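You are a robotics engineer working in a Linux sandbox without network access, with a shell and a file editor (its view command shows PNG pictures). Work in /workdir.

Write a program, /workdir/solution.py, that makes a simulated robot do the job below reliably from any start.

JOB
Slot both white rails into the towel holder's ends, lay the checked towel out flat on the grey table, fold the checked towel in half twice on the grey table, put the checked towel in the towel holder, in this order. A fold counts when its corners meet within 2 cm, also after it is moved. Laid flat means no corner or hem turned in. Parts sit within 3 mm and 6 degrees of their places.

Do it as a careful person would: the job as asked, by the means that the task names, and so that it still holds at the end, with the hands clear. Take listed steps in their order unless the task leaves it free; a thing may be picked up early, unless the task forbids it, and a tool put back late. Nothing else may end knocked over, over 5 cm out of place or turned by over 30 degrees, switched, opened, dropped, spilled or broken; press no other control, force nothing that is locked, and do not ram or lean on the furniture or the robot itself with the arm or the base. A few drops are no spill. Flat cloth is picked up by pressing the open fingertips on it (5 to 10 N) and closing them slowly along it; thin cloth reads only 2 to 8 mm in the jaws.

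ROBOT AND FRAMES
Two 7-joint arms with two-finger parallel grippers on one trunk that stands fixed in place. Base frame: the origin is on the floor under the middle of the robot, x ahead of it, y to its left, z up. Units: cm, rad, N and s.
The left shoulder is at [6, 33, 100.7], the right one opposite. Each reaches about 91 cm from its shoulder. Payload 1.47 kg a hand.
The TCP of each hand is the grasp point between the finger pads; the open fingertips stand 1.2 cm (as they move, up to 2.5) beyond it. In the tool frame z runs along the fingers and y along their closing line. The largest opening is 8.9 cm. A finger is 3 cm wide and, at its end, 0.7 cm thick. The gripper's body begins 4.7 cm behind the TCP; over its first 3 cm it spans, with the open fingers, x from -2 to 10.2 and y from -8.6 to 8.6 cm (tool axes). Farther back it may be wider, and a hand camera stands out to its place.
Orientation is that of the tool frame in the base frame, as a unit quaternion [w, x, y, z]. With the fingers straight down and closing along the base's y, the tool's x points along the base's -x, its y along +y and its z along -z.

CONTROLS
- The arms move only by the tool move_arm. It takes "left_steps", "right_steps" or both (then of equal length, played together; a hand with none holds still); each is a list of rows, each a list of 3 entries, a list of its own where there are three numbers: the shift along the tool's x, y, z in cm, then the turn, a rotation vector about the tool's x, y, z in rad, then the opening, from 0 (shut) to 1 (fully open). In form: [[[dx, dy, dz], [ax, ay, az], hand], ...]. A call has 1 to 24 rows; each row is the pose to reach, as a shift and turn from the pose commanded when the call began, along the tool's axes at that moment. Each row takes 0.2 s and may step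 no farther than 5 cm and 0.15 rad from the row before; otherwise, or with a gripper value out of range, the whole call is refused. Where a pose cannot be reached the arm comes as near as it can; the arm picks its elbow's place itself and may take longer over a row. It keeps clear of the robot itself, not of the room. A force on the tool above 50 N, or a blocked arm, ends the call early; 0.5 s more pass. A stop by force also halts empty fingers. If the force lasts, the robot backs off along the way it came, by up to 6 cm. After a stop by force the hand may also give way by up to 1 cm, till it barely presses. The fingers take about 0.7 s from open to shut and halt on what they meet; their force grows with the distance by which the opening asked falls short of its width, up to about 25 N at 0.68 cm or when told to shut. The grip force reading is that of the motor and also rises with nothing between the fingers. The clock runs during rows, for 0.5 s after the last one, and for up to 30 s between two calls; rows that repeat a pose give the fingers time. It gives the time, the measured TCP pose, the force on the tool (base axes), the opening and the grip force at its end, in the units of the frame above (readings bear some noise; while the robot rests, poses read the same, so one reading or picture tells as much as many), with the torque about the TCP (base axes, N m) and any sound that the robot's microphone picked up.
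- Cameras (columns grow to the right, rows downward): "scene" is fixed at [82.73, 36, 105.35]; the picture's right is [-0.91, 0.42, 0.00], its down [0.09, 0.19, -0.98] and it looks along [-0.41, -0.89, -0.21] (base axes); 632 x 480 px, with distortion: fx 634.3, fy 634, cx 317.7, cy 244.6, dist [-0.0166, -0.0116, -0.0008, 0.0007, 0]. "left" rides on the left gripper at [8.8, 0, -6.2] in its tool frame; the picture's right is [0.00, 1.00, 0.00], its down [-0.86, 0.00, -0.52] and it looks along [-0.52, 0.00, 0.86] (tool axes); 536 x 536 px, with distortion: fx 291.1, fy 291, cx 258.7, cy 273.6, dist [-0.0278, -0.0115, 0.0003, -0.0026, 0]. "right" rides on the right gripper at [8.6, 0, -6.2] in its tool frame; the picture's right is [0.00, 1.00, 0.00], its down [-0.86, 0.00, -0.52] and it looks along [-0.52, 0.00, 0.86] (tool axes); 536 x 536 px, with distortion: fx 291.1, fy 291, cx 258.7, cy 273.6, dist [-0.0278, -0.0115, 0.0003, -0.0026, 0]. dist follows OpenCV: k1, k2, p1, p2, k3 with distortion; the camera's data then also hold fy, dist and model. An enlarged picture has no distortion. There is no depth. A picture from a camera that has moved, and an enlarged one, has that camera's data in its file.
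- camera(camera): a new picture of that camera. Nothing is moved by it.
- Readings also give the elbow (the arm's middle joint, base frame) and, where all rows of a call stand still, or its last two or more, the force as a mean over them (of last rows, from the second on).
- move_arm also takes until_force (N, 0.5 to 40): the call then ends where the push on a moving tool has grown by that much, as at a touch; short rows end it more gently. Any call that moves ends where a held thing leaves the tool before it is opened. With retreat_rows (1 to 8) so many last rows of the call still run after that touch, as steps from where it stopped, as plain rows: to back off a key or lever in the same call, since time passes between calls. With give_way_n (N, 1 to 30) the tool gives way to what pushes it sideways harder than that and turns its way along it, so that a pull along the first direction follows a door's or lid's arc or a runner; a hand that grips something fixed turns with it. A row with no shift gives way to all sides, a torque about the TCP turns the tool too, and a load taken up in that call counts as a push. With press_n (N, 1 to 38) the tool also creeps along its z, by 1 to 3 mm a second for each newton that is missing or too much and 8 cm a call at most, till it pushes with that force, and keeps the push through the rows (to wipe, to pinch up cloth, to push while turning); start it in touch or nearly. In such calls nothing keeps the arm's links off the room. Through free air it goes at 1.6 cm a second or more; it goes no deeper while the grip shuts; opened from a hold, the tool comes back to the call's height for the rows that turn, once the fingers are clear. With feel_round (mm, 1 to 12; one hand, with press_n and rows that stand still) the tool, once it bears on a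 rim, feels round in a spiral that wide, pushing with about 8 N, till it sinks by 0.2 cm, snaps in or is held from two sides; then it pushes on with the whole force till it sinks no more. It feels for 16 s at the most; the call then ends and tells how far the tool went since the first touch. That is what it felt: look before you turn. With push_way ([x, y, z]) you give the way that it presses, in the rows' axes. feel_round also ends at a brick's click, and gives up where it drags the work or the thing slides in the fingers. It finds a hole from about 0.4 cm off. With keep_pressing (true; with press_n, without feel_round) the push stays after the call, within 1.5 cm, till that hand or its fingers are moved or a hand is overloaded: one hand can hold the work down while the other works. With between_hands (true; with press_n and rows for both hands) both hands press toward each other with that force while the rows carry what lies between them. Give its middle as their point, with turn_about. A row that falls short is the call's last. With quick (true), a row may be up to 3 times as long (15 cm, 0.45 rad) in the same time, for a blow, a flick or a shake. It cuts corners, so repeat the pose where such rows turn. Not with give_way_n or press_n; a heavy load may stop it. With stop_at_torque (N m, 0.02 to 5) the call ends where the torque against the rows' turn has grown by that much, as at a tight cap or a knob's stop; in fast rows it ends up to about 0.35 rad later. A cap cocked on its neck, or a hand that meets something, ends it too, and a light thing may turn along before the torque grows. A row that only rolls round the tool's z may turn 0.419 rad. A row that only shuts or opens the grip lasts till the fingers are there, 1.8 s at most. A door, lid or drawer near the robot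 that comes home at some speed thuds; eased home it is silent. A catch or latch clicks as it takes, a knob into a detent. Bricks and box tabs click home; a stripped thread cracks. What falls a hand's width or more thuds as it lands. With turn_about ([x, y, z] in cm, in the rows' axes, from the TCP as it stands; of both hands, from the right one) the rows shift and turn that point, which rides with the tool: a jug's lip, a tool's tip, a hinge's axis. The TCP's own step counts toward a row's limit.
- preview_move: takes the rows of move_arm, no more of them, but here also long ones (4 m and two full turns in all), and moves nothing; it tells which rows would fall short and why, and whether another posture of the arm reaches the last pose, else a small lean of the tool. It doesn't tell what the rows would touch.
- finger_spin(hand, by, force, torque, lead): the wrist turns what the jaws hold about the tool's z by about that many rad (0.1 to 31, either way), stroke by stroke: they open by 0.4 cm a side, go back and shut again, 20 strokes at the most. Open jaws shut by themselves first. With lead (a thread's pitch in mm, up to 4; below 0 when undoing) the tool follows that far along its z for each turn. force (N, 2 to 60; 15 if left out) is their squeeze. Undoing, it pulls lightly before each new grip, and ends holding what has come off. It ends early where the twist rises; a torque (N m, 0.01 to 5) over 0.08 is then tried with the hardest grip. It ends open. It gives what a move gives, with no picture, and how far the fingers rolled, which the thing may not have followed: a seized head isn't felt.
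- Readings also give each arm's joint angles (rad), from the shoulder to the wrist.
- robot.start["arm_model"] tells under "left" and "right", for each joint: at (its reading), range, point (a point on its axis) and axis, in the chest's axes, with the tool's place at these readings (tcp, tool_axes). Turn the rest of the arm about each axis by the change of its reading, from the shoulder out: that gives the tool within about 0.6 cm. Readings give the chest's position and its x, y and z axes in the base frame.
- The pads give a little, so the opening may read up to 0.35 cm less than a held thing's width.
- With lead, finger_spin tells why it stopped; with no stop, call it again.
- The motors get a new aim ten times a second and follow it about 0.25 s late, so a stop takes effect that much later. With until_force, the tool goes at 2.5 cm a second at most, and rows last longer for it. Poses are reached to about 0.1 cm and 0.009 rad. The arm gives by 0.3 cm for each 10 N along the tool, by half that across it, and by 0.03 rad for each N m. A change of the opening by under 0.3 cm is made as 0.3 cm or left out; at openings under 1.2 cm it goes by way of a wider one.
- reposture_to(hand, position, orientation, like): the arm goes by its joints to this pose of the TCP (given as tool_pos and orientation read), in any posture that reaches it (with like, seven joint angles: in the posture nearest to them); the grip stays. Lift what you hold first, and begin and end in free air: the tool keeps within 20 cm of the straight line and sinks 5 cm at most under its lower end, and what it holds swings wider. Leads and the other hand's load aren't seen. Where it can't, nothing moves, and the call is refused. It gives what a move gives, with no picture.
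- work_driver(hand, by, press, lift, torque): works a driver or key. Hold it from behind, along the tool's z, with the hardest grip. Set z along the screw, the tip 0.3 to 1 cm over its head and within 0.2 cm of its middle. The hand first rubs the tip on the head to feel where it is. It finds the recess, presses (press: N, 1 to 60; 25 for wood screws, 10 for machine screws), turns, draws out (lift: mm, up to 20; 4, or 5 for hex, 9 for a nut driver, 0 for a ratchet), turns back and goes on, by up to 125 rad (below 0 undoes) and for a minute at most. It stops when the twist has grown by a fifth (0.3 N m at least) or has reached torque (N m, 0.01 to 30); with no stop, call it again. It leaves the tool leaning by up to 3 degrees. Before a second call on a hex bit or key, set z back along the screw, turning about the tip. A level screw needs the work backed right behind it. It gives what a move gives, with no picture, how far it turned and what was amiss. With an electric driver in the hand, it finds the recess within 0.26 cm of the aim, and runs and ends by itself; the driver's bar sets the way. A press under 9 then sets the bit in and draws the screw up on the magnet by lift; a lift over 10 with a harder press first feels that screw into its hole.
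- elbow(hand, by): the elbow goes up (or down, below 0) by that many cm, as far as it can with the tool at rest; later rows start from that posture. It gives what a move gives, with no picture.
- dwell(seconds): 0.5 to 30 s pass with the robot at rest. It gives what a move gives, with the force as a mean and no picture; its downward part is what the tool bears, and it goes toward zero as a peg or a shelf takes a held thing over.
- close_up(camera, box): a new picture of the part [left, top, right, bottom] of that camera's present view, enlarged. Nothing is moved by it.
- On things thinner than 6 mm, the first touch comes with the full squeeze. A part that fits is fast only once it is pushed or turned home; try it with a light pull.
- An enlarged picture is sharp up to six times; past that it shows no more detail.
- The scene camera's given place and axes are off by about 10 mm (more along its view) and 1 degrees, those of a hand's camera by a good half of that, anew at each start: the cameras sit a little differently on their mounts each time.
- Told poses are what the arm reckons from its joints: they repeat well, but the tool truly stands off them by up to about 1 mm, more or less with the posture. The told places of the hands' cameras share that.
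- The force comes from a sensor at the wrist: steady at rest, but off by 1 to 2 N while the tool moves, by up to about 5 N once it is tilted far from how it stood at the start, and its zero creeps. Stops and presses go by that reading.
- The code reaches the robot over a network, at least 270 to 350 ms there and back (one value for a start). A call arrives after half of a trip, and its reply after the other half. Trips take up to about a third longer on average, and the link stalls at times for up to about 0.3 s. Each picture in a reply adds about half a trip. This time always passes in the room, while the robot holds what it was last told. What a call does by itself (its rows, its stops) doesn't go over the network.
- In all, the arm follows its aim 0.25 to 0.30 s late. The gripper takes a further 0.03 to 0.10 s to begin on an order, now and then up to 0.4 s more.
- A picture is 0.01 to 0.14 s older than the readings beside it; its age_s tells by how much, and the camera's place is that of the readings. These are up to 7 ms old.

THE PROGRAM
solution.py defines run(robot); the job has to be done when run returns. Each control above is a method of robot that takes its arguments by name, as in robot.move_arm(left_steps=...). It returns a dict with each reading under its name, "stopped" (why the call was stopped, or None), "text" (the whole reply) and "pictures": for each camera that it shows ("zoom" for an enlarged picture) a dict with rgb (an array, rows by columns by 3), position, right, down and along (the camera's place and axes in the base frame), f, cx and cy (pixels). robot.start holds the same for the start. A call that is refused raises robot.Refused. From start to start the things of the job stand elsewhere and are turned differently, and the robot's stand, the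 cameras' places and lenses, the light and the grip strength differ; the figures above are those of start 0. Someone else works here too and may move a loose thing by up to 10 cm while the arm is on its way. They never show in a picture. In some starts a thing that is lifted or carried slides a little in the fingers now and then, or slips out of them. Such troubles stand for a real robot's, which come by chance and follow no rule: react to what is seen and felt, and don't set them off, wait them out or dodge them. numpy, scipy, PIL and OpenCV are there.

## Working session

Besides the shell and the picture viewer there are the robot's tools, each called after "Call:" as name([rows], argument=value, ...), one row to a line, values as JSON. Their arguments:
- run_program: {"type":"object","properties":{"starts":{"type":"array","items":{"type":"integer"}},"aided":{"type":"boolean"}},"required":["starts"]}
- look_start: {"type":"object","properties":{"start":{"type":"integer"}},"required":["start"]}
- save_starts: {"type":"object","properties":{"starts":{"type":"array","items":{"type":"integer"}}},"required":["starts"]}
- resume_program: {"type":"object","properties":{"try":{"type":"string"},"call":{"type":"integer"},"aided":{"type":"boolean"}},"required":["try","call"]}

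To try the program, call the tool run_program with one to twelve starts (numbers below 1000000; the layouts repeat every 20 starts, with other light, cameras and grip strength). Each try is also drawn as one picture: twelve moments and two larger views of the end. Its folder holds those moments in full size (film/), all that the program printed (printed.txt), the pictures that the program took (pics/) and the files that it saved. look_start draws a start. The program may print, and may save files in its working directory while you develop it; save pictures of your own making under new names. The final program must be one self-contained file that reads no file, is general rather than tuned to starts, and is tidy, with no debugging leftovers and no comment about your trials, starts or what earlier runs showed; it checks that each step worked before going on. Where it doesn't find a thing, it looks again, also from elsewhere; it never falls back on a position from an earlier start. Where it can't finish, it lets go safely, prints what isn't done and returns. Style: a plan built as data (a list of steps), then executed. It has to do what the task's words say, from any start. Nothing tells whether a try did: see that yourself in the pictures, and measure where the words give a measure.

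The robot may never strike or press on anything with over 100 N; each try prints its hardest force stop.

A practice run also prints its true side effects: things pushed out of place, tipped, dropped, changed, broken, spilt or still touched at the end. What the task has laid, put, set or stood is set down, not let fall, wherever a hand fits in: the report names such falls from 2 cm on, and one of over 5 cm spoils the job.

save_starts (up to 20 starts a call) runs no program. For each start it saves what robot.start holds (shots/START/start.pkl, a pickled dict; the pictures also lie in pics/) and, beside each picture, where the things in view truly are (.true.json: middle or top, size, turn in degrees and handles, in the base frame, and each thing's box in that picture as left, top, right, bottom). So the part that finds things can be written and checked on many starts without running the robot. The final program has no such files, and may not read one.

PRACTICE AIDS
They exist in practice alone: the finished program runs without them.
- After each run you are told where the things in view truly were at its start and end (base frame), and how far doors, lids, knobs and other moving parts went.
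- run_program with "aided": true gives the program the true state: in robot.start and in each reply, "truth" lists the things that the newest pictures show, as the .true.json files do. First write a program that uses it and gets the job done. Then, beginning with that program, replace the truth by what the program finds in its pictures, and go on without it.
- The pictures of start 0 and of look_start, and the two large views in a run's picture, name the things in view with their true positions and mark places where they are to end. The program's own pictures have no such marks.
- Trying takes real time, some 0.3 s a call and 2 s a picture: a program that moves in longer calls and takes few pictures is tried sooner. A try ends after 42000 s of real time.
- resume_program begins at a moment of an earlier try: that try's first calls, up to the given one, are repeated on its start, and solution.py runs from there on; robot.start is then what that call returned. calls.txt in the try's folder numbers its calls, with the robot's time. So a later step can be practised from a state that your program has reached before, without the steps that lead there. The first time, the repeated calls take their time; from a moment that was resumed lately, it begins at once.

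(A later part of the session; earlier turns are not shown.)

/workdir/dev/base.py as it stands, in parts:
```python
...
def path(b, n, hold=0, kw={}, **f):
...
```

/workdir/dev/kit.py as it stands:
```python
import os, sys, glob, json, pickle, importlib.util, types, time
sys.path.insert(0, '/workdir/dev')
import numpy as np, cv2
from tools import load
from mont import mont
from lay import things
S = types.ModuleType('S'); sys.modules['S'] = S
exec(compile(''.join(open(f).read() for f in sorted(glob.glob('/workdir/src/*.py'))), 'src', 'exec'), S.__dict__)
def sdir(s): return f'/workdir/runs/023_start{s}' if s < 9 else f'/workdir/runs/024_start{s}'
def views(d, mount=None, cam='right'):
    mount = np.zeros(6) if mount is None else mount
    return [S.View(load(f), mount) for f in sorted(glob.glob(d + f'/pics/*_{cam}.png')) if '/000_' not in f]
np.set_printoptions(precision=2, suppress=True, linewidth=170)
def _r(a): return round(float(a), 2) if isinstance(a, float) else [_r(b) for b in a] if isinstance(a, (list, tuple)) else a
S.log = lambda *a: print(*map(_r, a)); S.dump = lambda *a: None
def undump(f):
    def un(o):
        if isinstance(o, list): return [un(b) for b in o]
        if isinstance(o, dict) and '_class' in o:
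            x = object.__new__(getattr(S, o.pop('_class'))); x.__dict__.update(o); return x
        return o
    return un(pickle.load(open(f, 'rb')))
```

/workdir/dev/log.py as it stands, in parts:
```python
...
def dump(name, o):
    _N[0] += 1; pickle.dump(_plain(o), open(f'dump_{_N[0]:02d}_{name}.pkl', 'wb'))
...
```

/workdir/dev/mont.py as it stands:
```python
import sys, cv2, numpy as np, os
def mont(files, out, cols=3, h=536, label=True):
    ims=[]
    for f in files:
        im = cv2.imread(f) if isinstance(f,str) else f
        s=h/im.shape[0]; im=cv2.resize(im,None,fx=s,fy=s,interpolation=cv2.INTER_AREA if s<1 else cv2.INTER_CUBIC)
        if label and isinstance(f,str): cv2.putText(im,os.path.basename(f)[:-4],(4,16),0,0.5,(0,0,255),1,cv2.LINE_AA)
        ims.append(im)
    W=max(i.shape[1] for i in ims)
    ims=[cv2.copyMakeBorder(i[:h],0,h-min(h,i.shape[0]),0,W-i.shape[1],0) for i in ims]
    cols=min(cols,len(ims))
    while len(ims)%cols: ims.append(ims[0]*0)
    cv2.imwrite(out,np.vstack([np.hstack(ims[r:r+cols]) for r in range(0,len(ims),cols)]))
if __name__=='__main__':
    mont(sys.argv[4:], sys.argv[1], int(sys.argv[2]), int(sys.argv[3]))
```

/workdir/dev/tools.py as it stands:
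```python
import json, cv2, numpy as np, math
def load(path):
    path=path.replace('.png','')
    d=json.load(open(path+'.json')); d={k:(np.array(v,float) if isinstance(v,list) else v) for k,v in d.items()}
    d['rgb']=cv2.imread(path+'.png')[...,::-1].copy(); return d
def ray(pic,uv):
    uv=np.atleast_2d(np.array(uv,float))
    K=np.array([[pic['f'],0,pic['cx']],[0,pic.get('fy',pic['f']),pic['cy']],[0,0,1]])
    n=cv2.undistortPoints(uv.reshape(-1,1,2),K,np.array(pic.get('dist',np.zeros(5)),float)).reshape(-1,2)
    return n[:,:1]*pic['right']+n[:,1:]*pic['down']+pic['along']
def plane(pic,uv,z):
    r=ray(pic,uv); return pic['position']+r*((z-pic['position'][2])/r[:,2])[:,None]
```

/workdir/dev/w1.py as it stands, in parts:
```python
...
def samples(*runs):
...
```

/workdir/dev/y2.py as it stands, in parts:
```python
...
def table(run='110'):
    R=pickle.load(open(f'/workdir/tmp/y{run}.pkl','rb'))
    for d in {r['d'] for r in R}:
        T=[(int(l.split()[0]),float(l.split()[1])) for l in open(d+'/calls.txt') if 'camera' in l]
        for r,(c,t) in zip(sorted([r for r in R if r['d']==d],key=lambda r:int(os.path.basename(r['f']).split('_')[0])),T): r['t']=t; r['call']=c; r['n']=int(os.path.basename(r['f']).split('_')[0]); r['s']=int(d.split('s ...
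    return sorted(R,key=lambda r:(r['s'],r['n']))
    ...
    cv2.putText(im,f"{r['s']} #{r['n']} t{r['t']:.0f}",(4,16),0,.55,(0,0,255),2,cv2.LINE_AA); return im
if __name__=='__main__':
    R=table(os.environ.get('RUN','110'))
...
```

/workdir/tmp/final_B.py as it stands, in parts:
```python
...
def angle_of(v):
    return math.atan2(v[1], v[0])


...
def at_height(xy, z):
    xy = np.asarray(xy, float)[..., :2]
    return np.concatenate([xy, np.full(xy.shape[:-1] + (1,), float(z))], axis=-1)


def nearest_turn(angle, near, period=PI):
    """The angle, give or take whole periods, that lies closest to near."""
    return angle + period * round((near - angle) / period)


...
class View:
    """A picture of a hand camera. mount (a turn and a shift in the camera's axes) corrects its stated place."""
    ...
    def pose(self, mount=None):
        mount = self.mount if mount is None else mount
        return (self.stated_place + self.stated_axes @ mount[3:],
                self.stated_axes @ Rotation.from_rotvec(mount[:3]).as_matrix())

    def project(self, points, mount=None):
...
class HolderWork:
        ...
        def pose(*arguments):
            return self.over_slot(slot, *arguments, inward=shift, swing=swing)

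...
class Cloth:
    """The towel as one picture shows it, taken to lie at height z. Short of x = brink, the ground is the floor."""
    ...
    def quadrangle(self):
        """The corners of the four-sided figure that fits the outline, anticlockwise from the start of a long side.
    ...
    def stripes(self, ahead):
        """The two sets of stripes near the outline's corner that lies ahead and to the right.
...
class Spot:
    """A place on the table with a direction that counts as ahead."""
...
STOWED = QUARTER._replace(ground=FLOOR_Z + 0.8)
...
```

View /workdir/tmp/m.png

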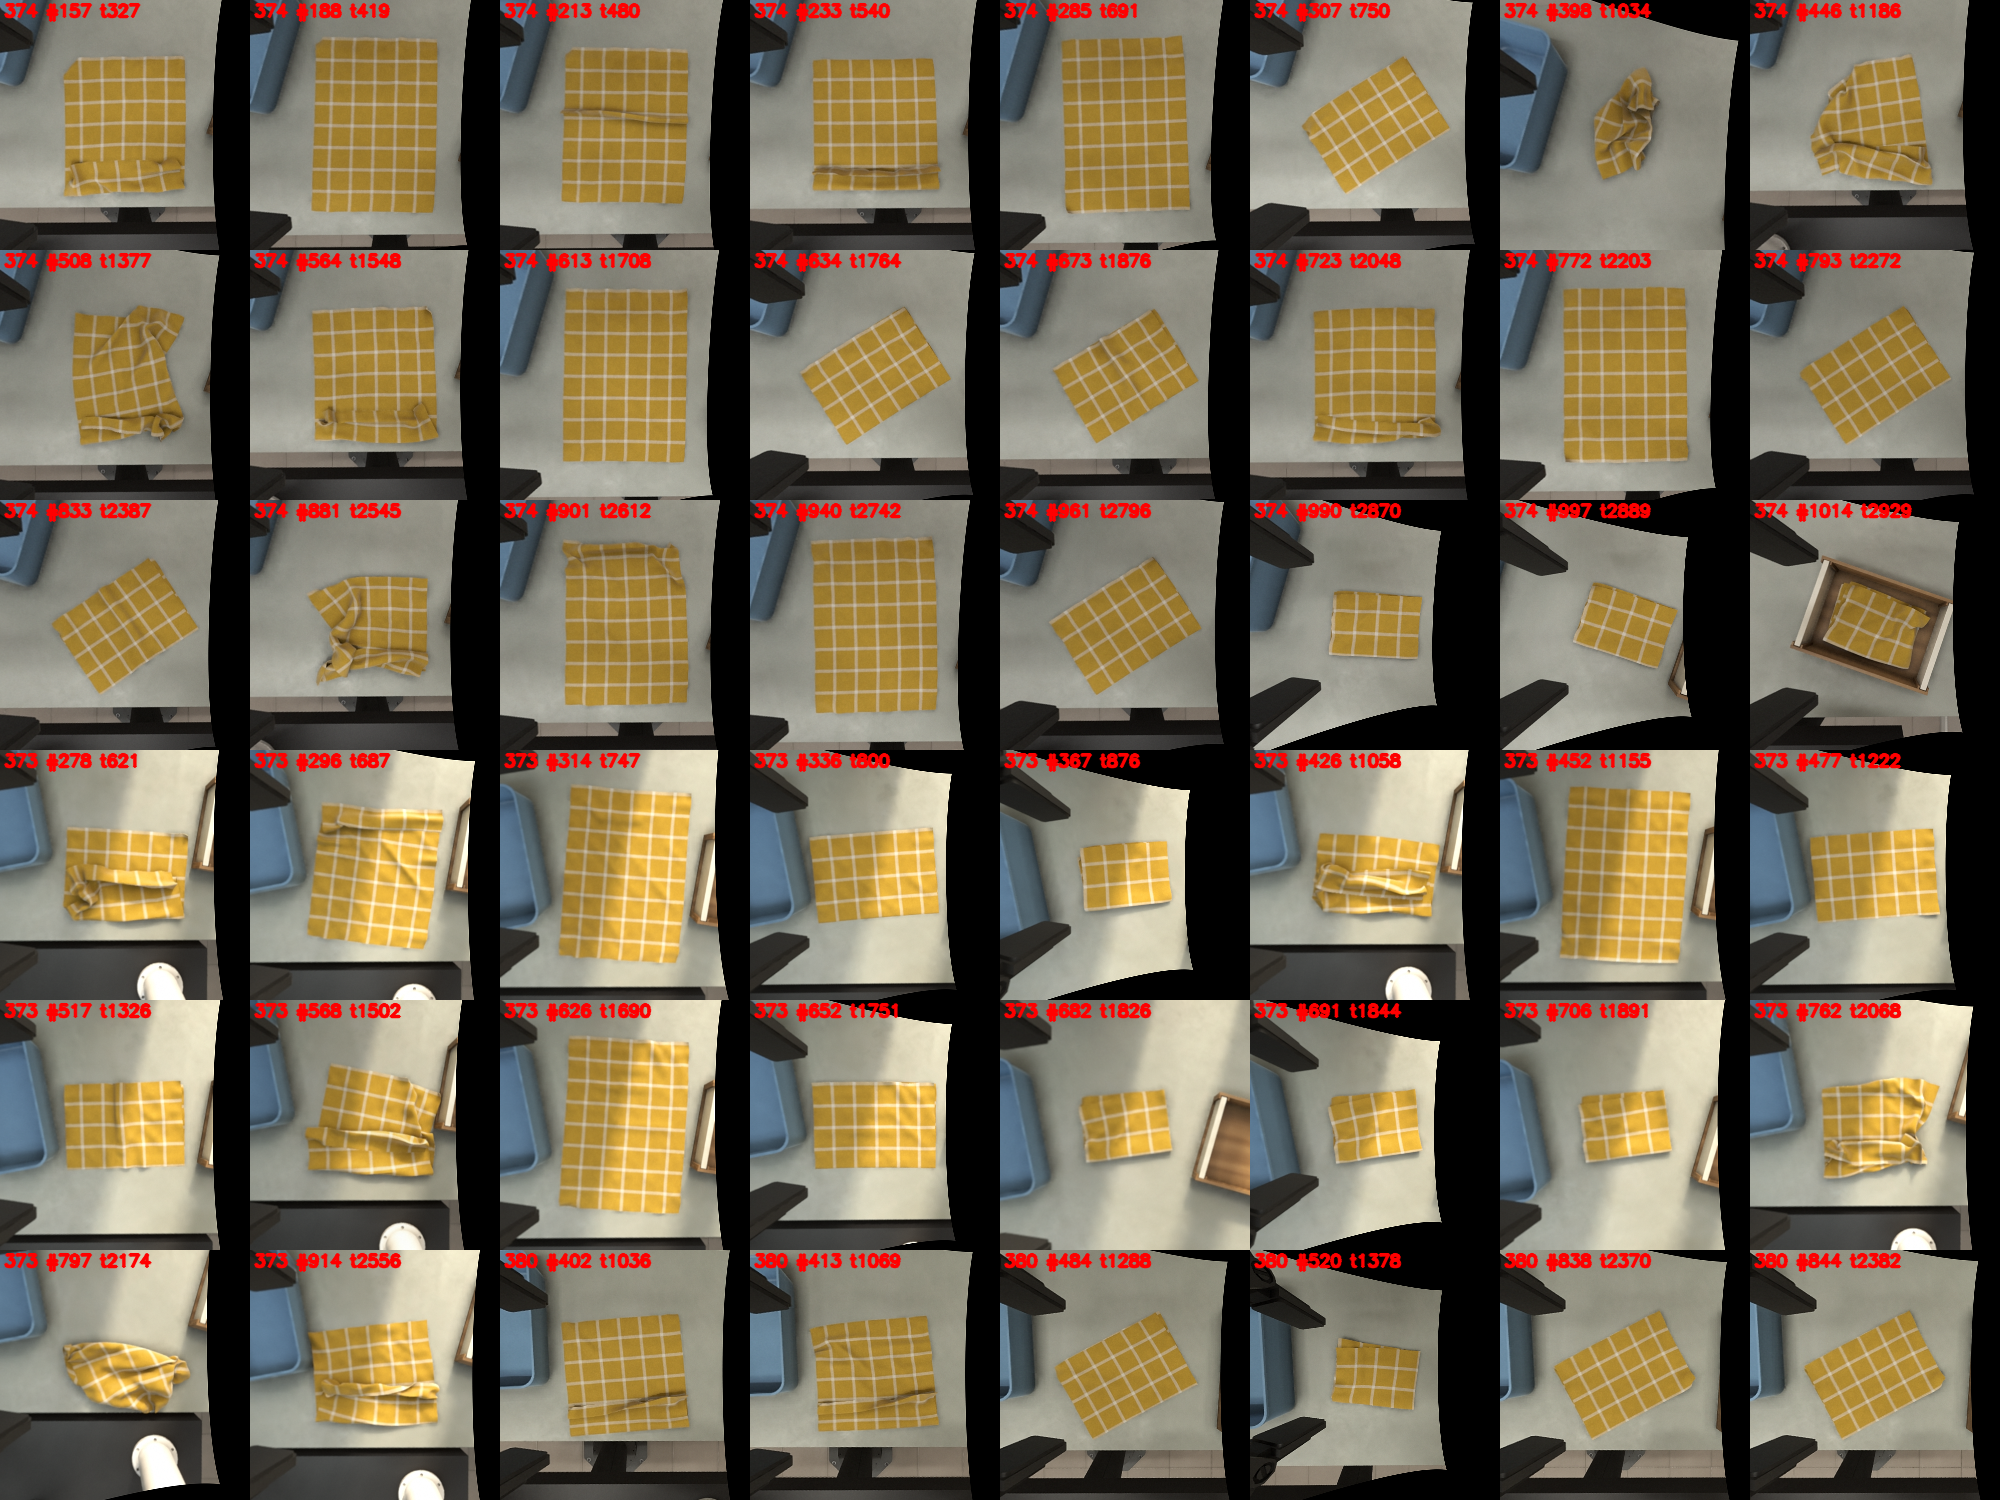

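```bash
cd /workdir/dev; grep -h -o "checked towel middle.*lying open" ../runs/110_start348/*.txt | head -2; ls ../runs/112_start372; cat > y6.py <<'EOF'
"""stowed samples of run 112 with truth"""
from y2 import *
import multiprocessing as mp, math
S.truth=lambda *a:None
M=pickle.load(open('/workdir/tmp/mount112.pkl','rb')); R=table('112')
SEQ={372:(192,214,247,256,271),373:(964,984,1013,1021,None),374:(940,961,990,997,1014),375:(258,280,312,319,334),376:(217,240,272,280,295),378:(173,194,229,236,254),379:(896,915,946,953,967),381:(171,195,228,246,262),382:(189,212,245,252,267),383:(229,251,283,291,306)}
TRUE={372:[[60.9,-40.3,76.3],[60.9,-40.5,75.1],[60.8,-41.5,75.1],[60.6,-41.4,75.3]],373:[[60.2,-54.5,75.7],[59.8,-54.1,75.8],[59.7,-53.2,74.9],[59.1,-53.4,75.9]],374:[[59.7,-29.6,74.9],[58.5,-32.9,77.3],[60.2,-32.1,75.1],[60.0,-30.3,74.9]],
375:[[68.8,-55.2,75.3],[69.0,-55.2,74.9],[69.3,-54.2,75.0],[68.8,-54.7,75.5]],376:[[56.2,-60.6,75.4],[56.1,-60.5,75.1],[56.7,-59.8,74.9],[56.1,-59.9,75.7]],378:[[64.1,-52.2,76.0],[64.4,-51.0,74.9],[64.4,-53.0,74.9],[64.2,-53.2,75.1]],
379:[[44.8,-26.3,76.5],[43.6,-26.3,75.3],[45.0,-25.8,75.1],[46.2,-27.5,75.1]],381:[[53.4,-65.1,75.7],[53.2,-65.0,74.9],[52.7,-65.5,74.9],[52.8,-65.9,75.4]],382:[[56.1,-43.7,76.0],[56.0,-42.0,74.9],[56.8,-43.6,75.0],[56.6,-43.8,76.0]],383:[[56.8,-36.3,75.4],[57.0,-36.1,75.0],[56.1,-35.3,74.9],[56.2,-35.8,75.5]]}
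def row(s,n): return [r for r in R if r['s']==s and (n is None or r['n']==n)][-1]
def spread(C): C=np.array(C); return np.linalg.norm(C[:,None]-C,axis=2).max()
def from112(s):
    S.log=lambda *a:None
    r0,r=row(s,SEQ[s][0]),row(s,SEQ[s][-1]); C=np.array(TRUE[s])
    flat=S.Cloth(S.View(load(r0['f']),M[s]),r0['centre'],15); q=flat.quadrangle()[0]
    view=S.View(load(r['f']),M[s]); c=S.Cloth(view,r['centre'],15,S.STOWED.ground)
    return dict(run=f'112_start{s}',kind='c3',C=C,true=round(spread(C),1),view=view,where=c.centre,packet=S.Spot(c.centre,S.angle_of(C[:,:2].mean(0)-c.centre)+.6),margins=flat.stripes(S.nearest_turn(S.angle_of(q[1]-q[0]),0)).offsets)
def fromold(s):
    S.log=lambda *a:None
    d=os.path.dirname(s['file']); n=int(s['file'].split('_')[-2])
    fs=sorted((f for f in glob.glob(d+'/dump_*_cloth.pkl') if int(f.split('_')[-2])<n),key=lambda f:-int(f.split('_')[-2]))
    for f in fs[:8]:
        try: c=S.Cloth(*undump(f),0)
        except S.Trouble: continue
        if c.area>1450:
            q=c.quadrangle()[0]; view,where=undump(s['file']); p=s['packet']; p=S.Spot(*p) if isinstance(p,tuple) else p
            return dict(run=s['run'],kind=s['kind'],C=s['C'],true=s['spread'],view=view,where=where,packet=p,margins=c.stripes(S.nearest_turn(S.angle_of(q[1]-q[0]),0)).offsets)
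if __name__=='__main__':
    from w1 import samples
    L={}
    for s in samples('09','10','111'):
        if s['kind']!='c1': L.setdefault((s['run'],s['kind'],s['spread']),s)
    with mp.Pool(2) as P: A=P.map(from112,list(SEQ))+[r for r in P.map(fromold,list(L.values())) if r]
    pickle.dump(A,open('/workdir/tmp/packs.pkl','wb')); print(len(A),sum(a['kind']=='c3' for a in A))
EOF
time python3 y6.py
cat > y7.py <<'EOF'
from kit import *
import multiprocessing as mp, math
S.truth=lambda *a:None
A=pickle.load(open('/workdir/tmp/packs.pkl','rb'))
def check(a):
    out=[]; S.log=lambda *x:out.append(x)
    outline=S.STOWED if a['kind']=='c3' else S.QUARTER
    sp=types.SimpleNamespace(table=types.SimpleNamespace(room=lambda *a:np.ones(1)))
    def obs(dist,z): sp.cloth=S.Cloth(a['view'],a['where'],0,z); return sp.cloth
    sp.observe=obs
    fo=object.__new__(S.Folder); fo.spreader=sp; fo.margins=a['margins']; fo.packet=a['packet']; fo.arms=types.SimpleNamespace(readings={'t':0})
    try: fo.check(outline); ok=True
    except S.Trouble: ok=False
    return fo,ok,{x[0]:x[1:] for x in out},outline
def one(k):
    a=A[k]; fo,ok,g,outline=check(a); top=fo.spreader.top_corner; view=a['view']; px=280; h=4.5
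    u=np.linspace(-h,h,px); V,U=np.meshgrid(u,u,indexing='ij')
    P=top.tip-U[...,None]*top.edges[0]+V[...,None]*top.edges[1]
    uv=view.project(S.at_height(P,outline.ground)).astype(np.float32)
    im=cv2.remap(np.ascontiguousarray(view.rgb[...,::-1]),uv[...,0],uv[...,1],cv2.INTER_CUBIC)
    def topx(p): q=(p-top.tip)@np.linalg.inv(top.edges); return (np.stack([-q[...,0],q[...,1]],-1)+h)/(2*h)*px
    cv2.polylines(im,[topx(fo.spreader.cloth.outline).astype(np.int32)],True,(0,0,255),1)
    place=view.pose()[0]
    for c in a['C']:
        p=place+(c-place)*(outline.ground-place[2])/(c[2]-place[2]); cv2.circle(im,tuple(topx(p[:2]).astype(int).tolist()),3,(255,0,0),1,cv2.LINE_AA)
    for c in g.get('tips',[[]])[0]: cv2.drawMarker(im,tuple(topx(c).astype(int).tolist()),(255,0,255),cv2.MARKER_TILTED_CROSS,7,1)
    cv2.drawMarker(im,(px//2,px//2),(0,160,0),cv2.MARKER_CROSS,9,1)
    cv2.putText(im,f"{a['run'][-3:]} true {a['true']} est {g['spread'][0]:.1f} {'OK' if ok else 'no'}",(4,16),0,.55,(0,0,255),2,cv2.LINE_AA)
    if 'proud' in g: cv2.putText(im,' '.join('%.1f'%x for x in g['proud'] if not isinstance(x,str)),(4,36),0,.5,(160,0,0),2,cv2.LINE_AA)
    return im
if __name__=='__main__':
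    K=sorted([k for k,a in enumerate(A) if a['kind'] in sys.argv[1].split(',') and float(sys.argv[2])<=a['true']<float(sys.argv[3])],key=lambda k:A[k]['true'])
    with mp.Pool(2) as P: mont(P.map(one,K),'/workdir/tmp/m.png',7,280)
EOF
python3 y7.py c3 0 3.5
```

```text
calls.txt
film
film.png
pics
printed.txt
solution.py
121 44
real	0m32.037s
user	0m56.217s
sys	0m3.845s
```

View /workdir/tmp/m.png

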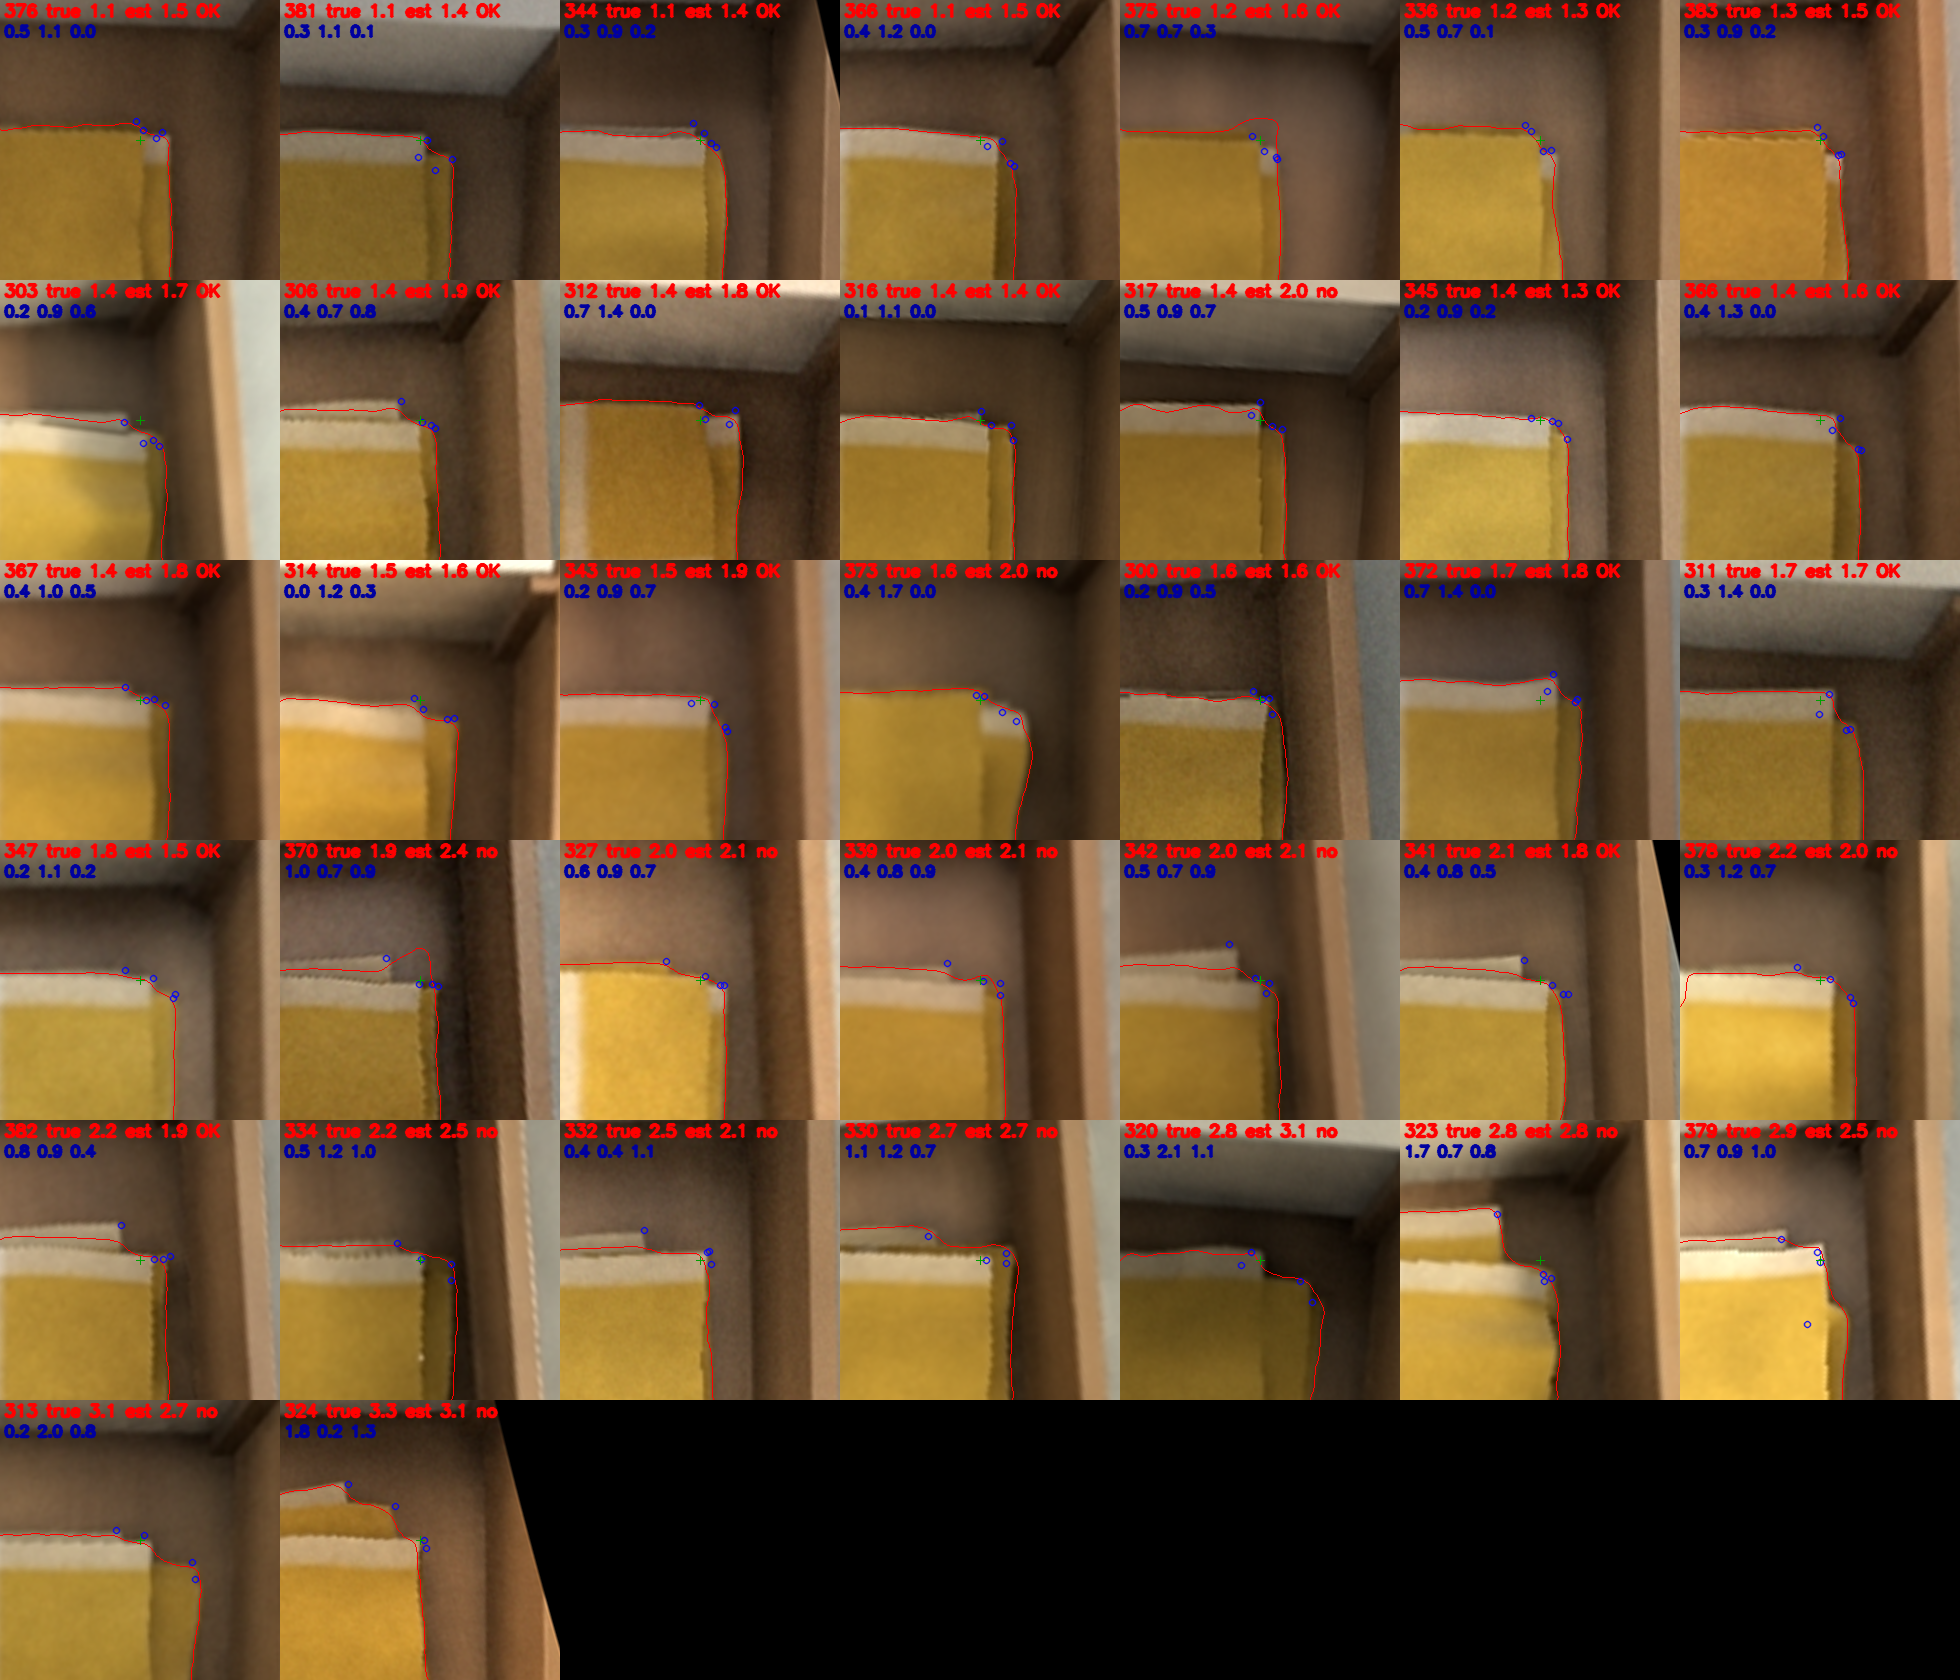

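```bash
cd /workdir/dev; cat > y8.py <<'EOF'
from y7 import *
def loc(k):
    a=A[k]; fo,ok,g,outline=check(a); top=fo.spreader.top_corner; C=a['C']
    q=np.c_[-((C[:,:2]-top.tip)@np.linalg.inv(top.edges)),C[:,2]]
    t=int(np.argmax(q[:,2]-0.25*np.linalg.norm(q[:,:2],axis=1))); o=[t,3-t,(t+2)%4,t^1]
    return dict(k=k,run=a['run'],kind=a['kind'],true=a['true'],q=q[o]-q[t],ok=ok,est=g['spread'][0],proud=g.get('proud'),t=t,m=a['margins'])
if __name__=='__main__':
    with mp.Pool(2) as P: Q=P.map(loc,range(len(A)))
    pickle.dump(Q,open('/workdir/tmp/locs.pkl','wb'))
    for r in sorted(Q,key=lambda r:(r['run'],['c2','sl','c3'].index(r['kind']))):
        if r['true']<3.5 and r['kind']!='sl': print(r['run'],r['kind'],r['true'],r['t'],'  '.join('(%4.1f %4.1f %4.1f)'%tuple(x) for x in r['q'][1:]))
    for kind in ('c2','sl','c3'):
        q=np.array([r['q'] for r in Q if r['kind']==kind and r['true']<2.8 and r['run']>'10']); print(kind,len(q),q.mean(0)[1:].ravel(),q.std(0)[1:].ravel())
EOF
python3 y8.py
```

```text
091_start300 c2 1.5 0 ( 0.6 -0.8 -0.7)  ( 0.4  0.1 -0.8)  (-0.5  0.1 -1.0)
091_start300 c3 1.6 0 ( 0.6 -0.1 -0.9)  ( 0.6  0.6 -1.3)  ( 0.1  0.8 -1.3)
091_start301 c2 1.1 0 ( 0.4 -0.5 -0.4)  ( 0.2  0.2 -0.5)  (-0.4  0.2 -0.7)
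091_start303 c2 1.4 0 ( 0.7 -0.6 -0.2)  ( 0.3  0.1 -0.4)  (-0.5  0.1 -0.5)
091_start303 c3 1.4 0 ( 0.6  0.0 -0.3)  ( 0.4  0.2 -0.4)  (-0.5  0.9 -0.5)
091_start306 c2 0.9 0 ( 0.4 -0.5 -0.3)  ( 0.2  0.1 -0.4)  (-0.3  0.0 -0.6)
091_start306 c3 1.4 0 ( 0.5 -0.0 -0.4)  ( 0.5  0.2 -0.6)  (-0.5  1.0 -0.7)
091_start307 c2 1.1 3 ( 0.9 -0.1 -0.3)  ( 0.5 -0.2 -0.5)  (-0.1 -0.0 -0.7)
091_start308 c2 2.1 1 ( 1.3 -0.1 -1.0)  ( 0.6  0.4 -1.0)  ( 0.0  0.9 -1.9)
091_start311 c2 1.5 0 ( 0.7 -0.7 -1.1)  ( 0.2 -0.1 -1.1)  (-0.5 -0.3 -1.1)
091_start311 c3 1.7 0 ( 1.0 -0.6 -1.2)  ( 0.9 -0.6 -1.3)  (-0.0 -0.1 -1.3)
094_start312 c2 1.6 0 ( 1.0 -0.9 -0.8)  ( 0.8  0.2 -1.0)  (-0.2 -0.0 -1.1)
094_start312 c2 3.0 1 (-0.9  0.3 -0.3)  (-2.5 -1.3 -1.0)  (-0.1  0.3 -1.0)
094_start312 c3 1.4 1 (-1.0  0.4 -0.4)  (-0.7  0.3 -1.2)  ( 0.1  0.1 -1.1)
094_start313 c2 3.3 0 ( 2.2 -1.8 -0.8)  ( 1.9 -1.0 -0.9)  (-0.7 -0.3 -0.9)
094_start313 c3 3.1 0 ( 1.9 -1.1 -0.8)  ( 1.8 -0.5 -0.9)  (-0.7  0.5 -0.9)
094_start314 c2 1.5 0 ( 0.8 -0.6 -0.3)  ( 0.7 -0.0 -0.6)  (-0.6 -0.0 -0.6)
094_start314 c3 1.5 0 ( 0.8 -0.2 -0.2)  ( 1.1 -0.1 -0.4)  (-0.2  0.6 -0.5)
094_start315 c2 1.4 0 ( 0.8 -0.5 -0.2)  ( 0.5  0.0 -0.5)  (-0.4 -0.0 -0.6)
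094_start316 c2 1.1 0 ( 0.7 -0.4 -0.5)  ( 0.6  0.5 -0.7)  (-0.2  0.2 -0.9)
094_start316 c3 1.4 0 ( 0.9 -0.3 -0.6)  ( 0.8  0.2 -0.6)  (-0.1  0.7 -0.7)
094_start317 c2 1.3 0 ( 0.7 -0.6 -0.6)  ( 0.3  0.1 -0.6)  (-0.4 -0.0 -0.8)
094_start317 c3 1.4 0 ( 1.0 -0.5 -0.9)  ( 0.7 -0.4 -1.0)  ( 0.0  0.0 -1.0)
094_start319 c2 1.5 0 ( 0.6 -0.6 -0.2)  ( 0.5  0.3 -0.5)  (-0.7  0.1 -0.5)
094_start320 c2 2.8 0 ( 1.0 -1.0  0.1)  ( 2.1 -1.2 -0.9)  (-0.5 -0.1 -0.9)
094_start320 c3 2.8 0 ( 1.6 -0.9  0.0)  ( 2.3 -1.2 -1.0)  (-0.1  0.0 -1.0)
094_start321 c2 1.6 3 ( 0.6 -0.5 -0.1)  (-0.0 -0.3 -0.2)  (-0.6 -0.0 -1.0)
094_start323 c2 1.4 0 ( 0.6 -0.4 -0.2)  ( 0.2  0.0 -0.3)  (-0.7  0.0 -0.4)
094_start323 c3 2.8 0 ( 0.3  0.3 -0.4)  ( 0.1  0.4 -0.4)  (-1.5  2.3 -0.3)
102_start324 c2 1.4 0 ( 0.4 -0.4 -0.3)  ( 0.3  0.0 -0.7)  (-0.6  0.4 -0.8)
102_start324 c3 3.3 0 ( 0.2 -0.0 -0.5)  (-0.7  1.4 -0.7)  (-2.3  2.1 -0.6)
102_start325 c2 1.7 2 ( 0.8 -0.5 -0.5)  ( 0.7  0.2 -0.5)  (-0.6  0.3 -0.7)
102_start325 c2 1.8 2 ( 0.9 -0.2 -0.6)  ( 0.7  0.5 -0.6)  (-0.6  0.7 -0.8)
102_start327 c2 1.5 2 ( 0.7 -0.5 -0.1)  ( 0.6 -0.3 -0.3)  (-0.8 -0.2 -0.5)
102_start327 c3 2.0 2 ( 0.7 -0.2 -0.2)  ( 0.6 -0.2 -0.4)  (-1.1  0.7 -0.5)
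102_start330 c3 2.7 0 ( 0.7  0.0 -0.3)  ( 0.7  0.3 -0.3)  (-1.8  0.8 -0.2)
102_start332 c2 1.9 0 ( 0.4 -0.6 -0.3)  ( 0.5 -0.4 -0.7)  (-1.3  0.0 -0.6)
102_start332 c3 2.5 0 ( 0.2 -0.3 -0.4)  ( 0.2  0.2 -0.7)  (-1.9  0.8 -0.4)
102_start334 c2 1.8 0 ( 1.1 -0.7 -0.8)  ( 1.3 -0.3 -1.3)  (-0.5 -0.1 -1.3)
102_start334 c3 2.2 0 ( 1.1 -0.4 -0.8)  ( 1.3  0.4 -1.3)  (-0.5  1.0 -1.1)
102_start335 c2 2.5 3 (-1.7  1.7 -0.6)  (-1.3  1.1 -1.3)  (-0.0  0.8 -1.3)
105_start336 c3 1.2 3 ( 0.5 -0.5 -0.3)  ( 0.9 -0.3 -0.8)  ( 0.0  0.5 -0.8)
105_start337 c2 1.3 0 ( 0.9 -0.4 -0.6)  ( 0.6  0.3 -0.7)  (-0.3  0.1 -0.8)
105_start339 c2 1.6 0 ( 0.6 -0.6 -0.2)  ( 0.3  0.1 -0.1)  (-0.8  0.1 -0.5)
105_start339 c2 3.4 0 (-2.6  1.6 -0.9)  (-2.5  1.6 -1.6)  (-1.8 -0.7 -0.9)
105_start339 c3 2.0 0 ( 0.6 -0.4 -0.2)  ( 0.6  0.0 -0.3)  (-1.0  0.7 -0.4)
105_start341 c2 2.2 0 ( 0.5 -0.4  0.1)  ( 0.5  0.4 -0.9)  (-0.9  0.8 -1.0)
105_start341 c3 2.1 0 ( 0.5 -0.3  0.0)  ( 0.7  0.1 -1.1)  (-0.6  1.2 -1.0)
105_start342 c2 1.1 0 ( 0.3 -0.4 -0.2)  ( 0.3  0.3 -0.3)  (-0.4  0.4 -0.5)
105_start342 c3 2.0 0 ( 0.4 -0.4 -0.2)  ( 0.5  0.0 -0.4)  (-0.8  1.2 -0.2)
105_start343 c2 1.2 0 ( 0.5 -0.9 -0.5)  ( 0.2 -0.3 -0.7)  (-0.6 -0.4 -0.8)
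105_start343 c3 1.5 0 ( 0.6 -0.7 -0.5)  ( 0.6 -0.5 -0.7)  (-0.5  0.3 -0.8)
105_start344 c2 1.2 0 ( 0.6 -0.6 -0.6)  ( 0.2 -0.2 -0.6)  (-0.6 -0.3 -0.7)
105_start344 c3 1.1 0 ( 0.6 -0.3 -0.6)  ( 0.4 -0.1 -0.7)  (-0.2  0.6 -0.7)
105_start345 c2 1.4 0 ( 0.8 -0.5 -0.6)  ( 0.5  0.2 -0.6)  (-0.6 -0.1 -0.8)
105_start345 c3 1.4 0 ( 0.7 -0.3 -0.8)  ( 0.5  0.3 -0.9)  (-0.4  0.5 -1.0)
105_start347 c2 2.0 0 ( 0.7 -0.7 -0.3)  ( 0.6 -0.0 -0.6)  (-1.0  0.3 -0.5)
105_start347 c3 1.8 0 ( 0.7 -0.5 -0.3)  ( 0.9 -0.3 -0.6)  (-0.8  0.5 -0.5)
111_start366 c2 1.3 0 ( 0.8 -0.6 -0.8)  ( 0.5  0.0 -0.9)  (-0.3 -0.0 -1.0)
111_start366 c3 1.1 0 ( 0.6 -0.5 -0.7)  ( 0.6 -0.3 -0.9)  (-0.2  0.2 -0.9)
111_start366 c3 1.4 0 ( 0.9 -0.7 -0.7)  ( 0.9 -0.6 -0.9)  ( 0.0  0.0 -0.9)
111_start367 c2 1.5 0 ( 0.7 -0.6 -0.2)  ( 0.2 -0.1 -0.5)  (-0.6  0.0 -0.6)
111_start367 c3 1.4 0 ( 0.7 -0.1 -0.2)  ( 0.4  0.2 -0.5)  (-0.5  0.6 -0.5)
111_start370 c2 1.4 0 ( 0.7 -0.4 -0.1)  ( 0.5  0.1 -0.4)  (-0.5  0.1 -0.5)
111_start370 c3 1.9 0 ( 0.6 -0.0 -0.1)  ( 0.6  0.2 -0.5)  (-1.0  1.0 -0.3)
112_start372 c3 1.7 0 ( 1.0 -0.5 -1.0)  ( 1.2 -0.3 -1.2)  ( 0.2 -0.0 -1.2)
112_start373 c3 1.6 3 ( 1.3 -0.8 -0.2)  ( 0.9 -0.5 -0.1)  ( 0.5  0.4 -1.0)
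112_start375 c3 1.2 3 ( 0.5 -0.2 -0.2)  ( 0.5  0.0 -0.6)  (-0.3  0.6 -0.5)
112_start376 c3 1.1 3 ( 0.7  0.0 -0.3)  ( 0.6 -0.0 -0.6)  (-0.0  0.6 -0.8)
112_start378 c3 2.2 0 ( 0.9 -0.4 -0.9)  ( 0.8 -0.1 -1.1)  (-0.9  0.9 -1.1)
112_start379 c3 2.9 0 ( 0.1 -1.8 -1.4)  ( 0.5  0.2 -1.4)  (-0.8  0.9 -1.2)
112_start381 c3 1.1 0 ( 0.9 -0.5 -0.3)  ( 0.5 -0.6 -0.8)  (-0.1 -0.2 -0.8)
112_start382 c3 2.2 0 ( 0.5  0.1  0.0)  ( 0.6  0.4 -1.0)  (-0.7  1.5 -1.1)
112_start383 c3 1.3 3 ( 0.5 -0.6 -0.1)  ( 0.7 -0.4 -0.5)  (-0.0  0.5 -0.6)
c2 18 [ 0.53 -0.41 -0.4   0.41  0.09 -0.65 -0.61  0.16 -0.76] [0.58 0.55 0.25 0.49 0.34 0.3  0.29 0.34 0.25]
sl 16 [ 0.67 -0.55 -0.38  0.49  0.01 -0.62 -0.63  0.11 -0.73] [0.23 0.12 0.24 0.25 0.23 0.27 0.27 0.24 0.22]
c3 24 [ 0.69 -0.35 -0.39  0.67 -0.1  -0.7  -0.53  0.61 -0.72] [0.25 0.23 0.28 0.24 0.3  0.3  0.58 0.39 0.3 ]
```

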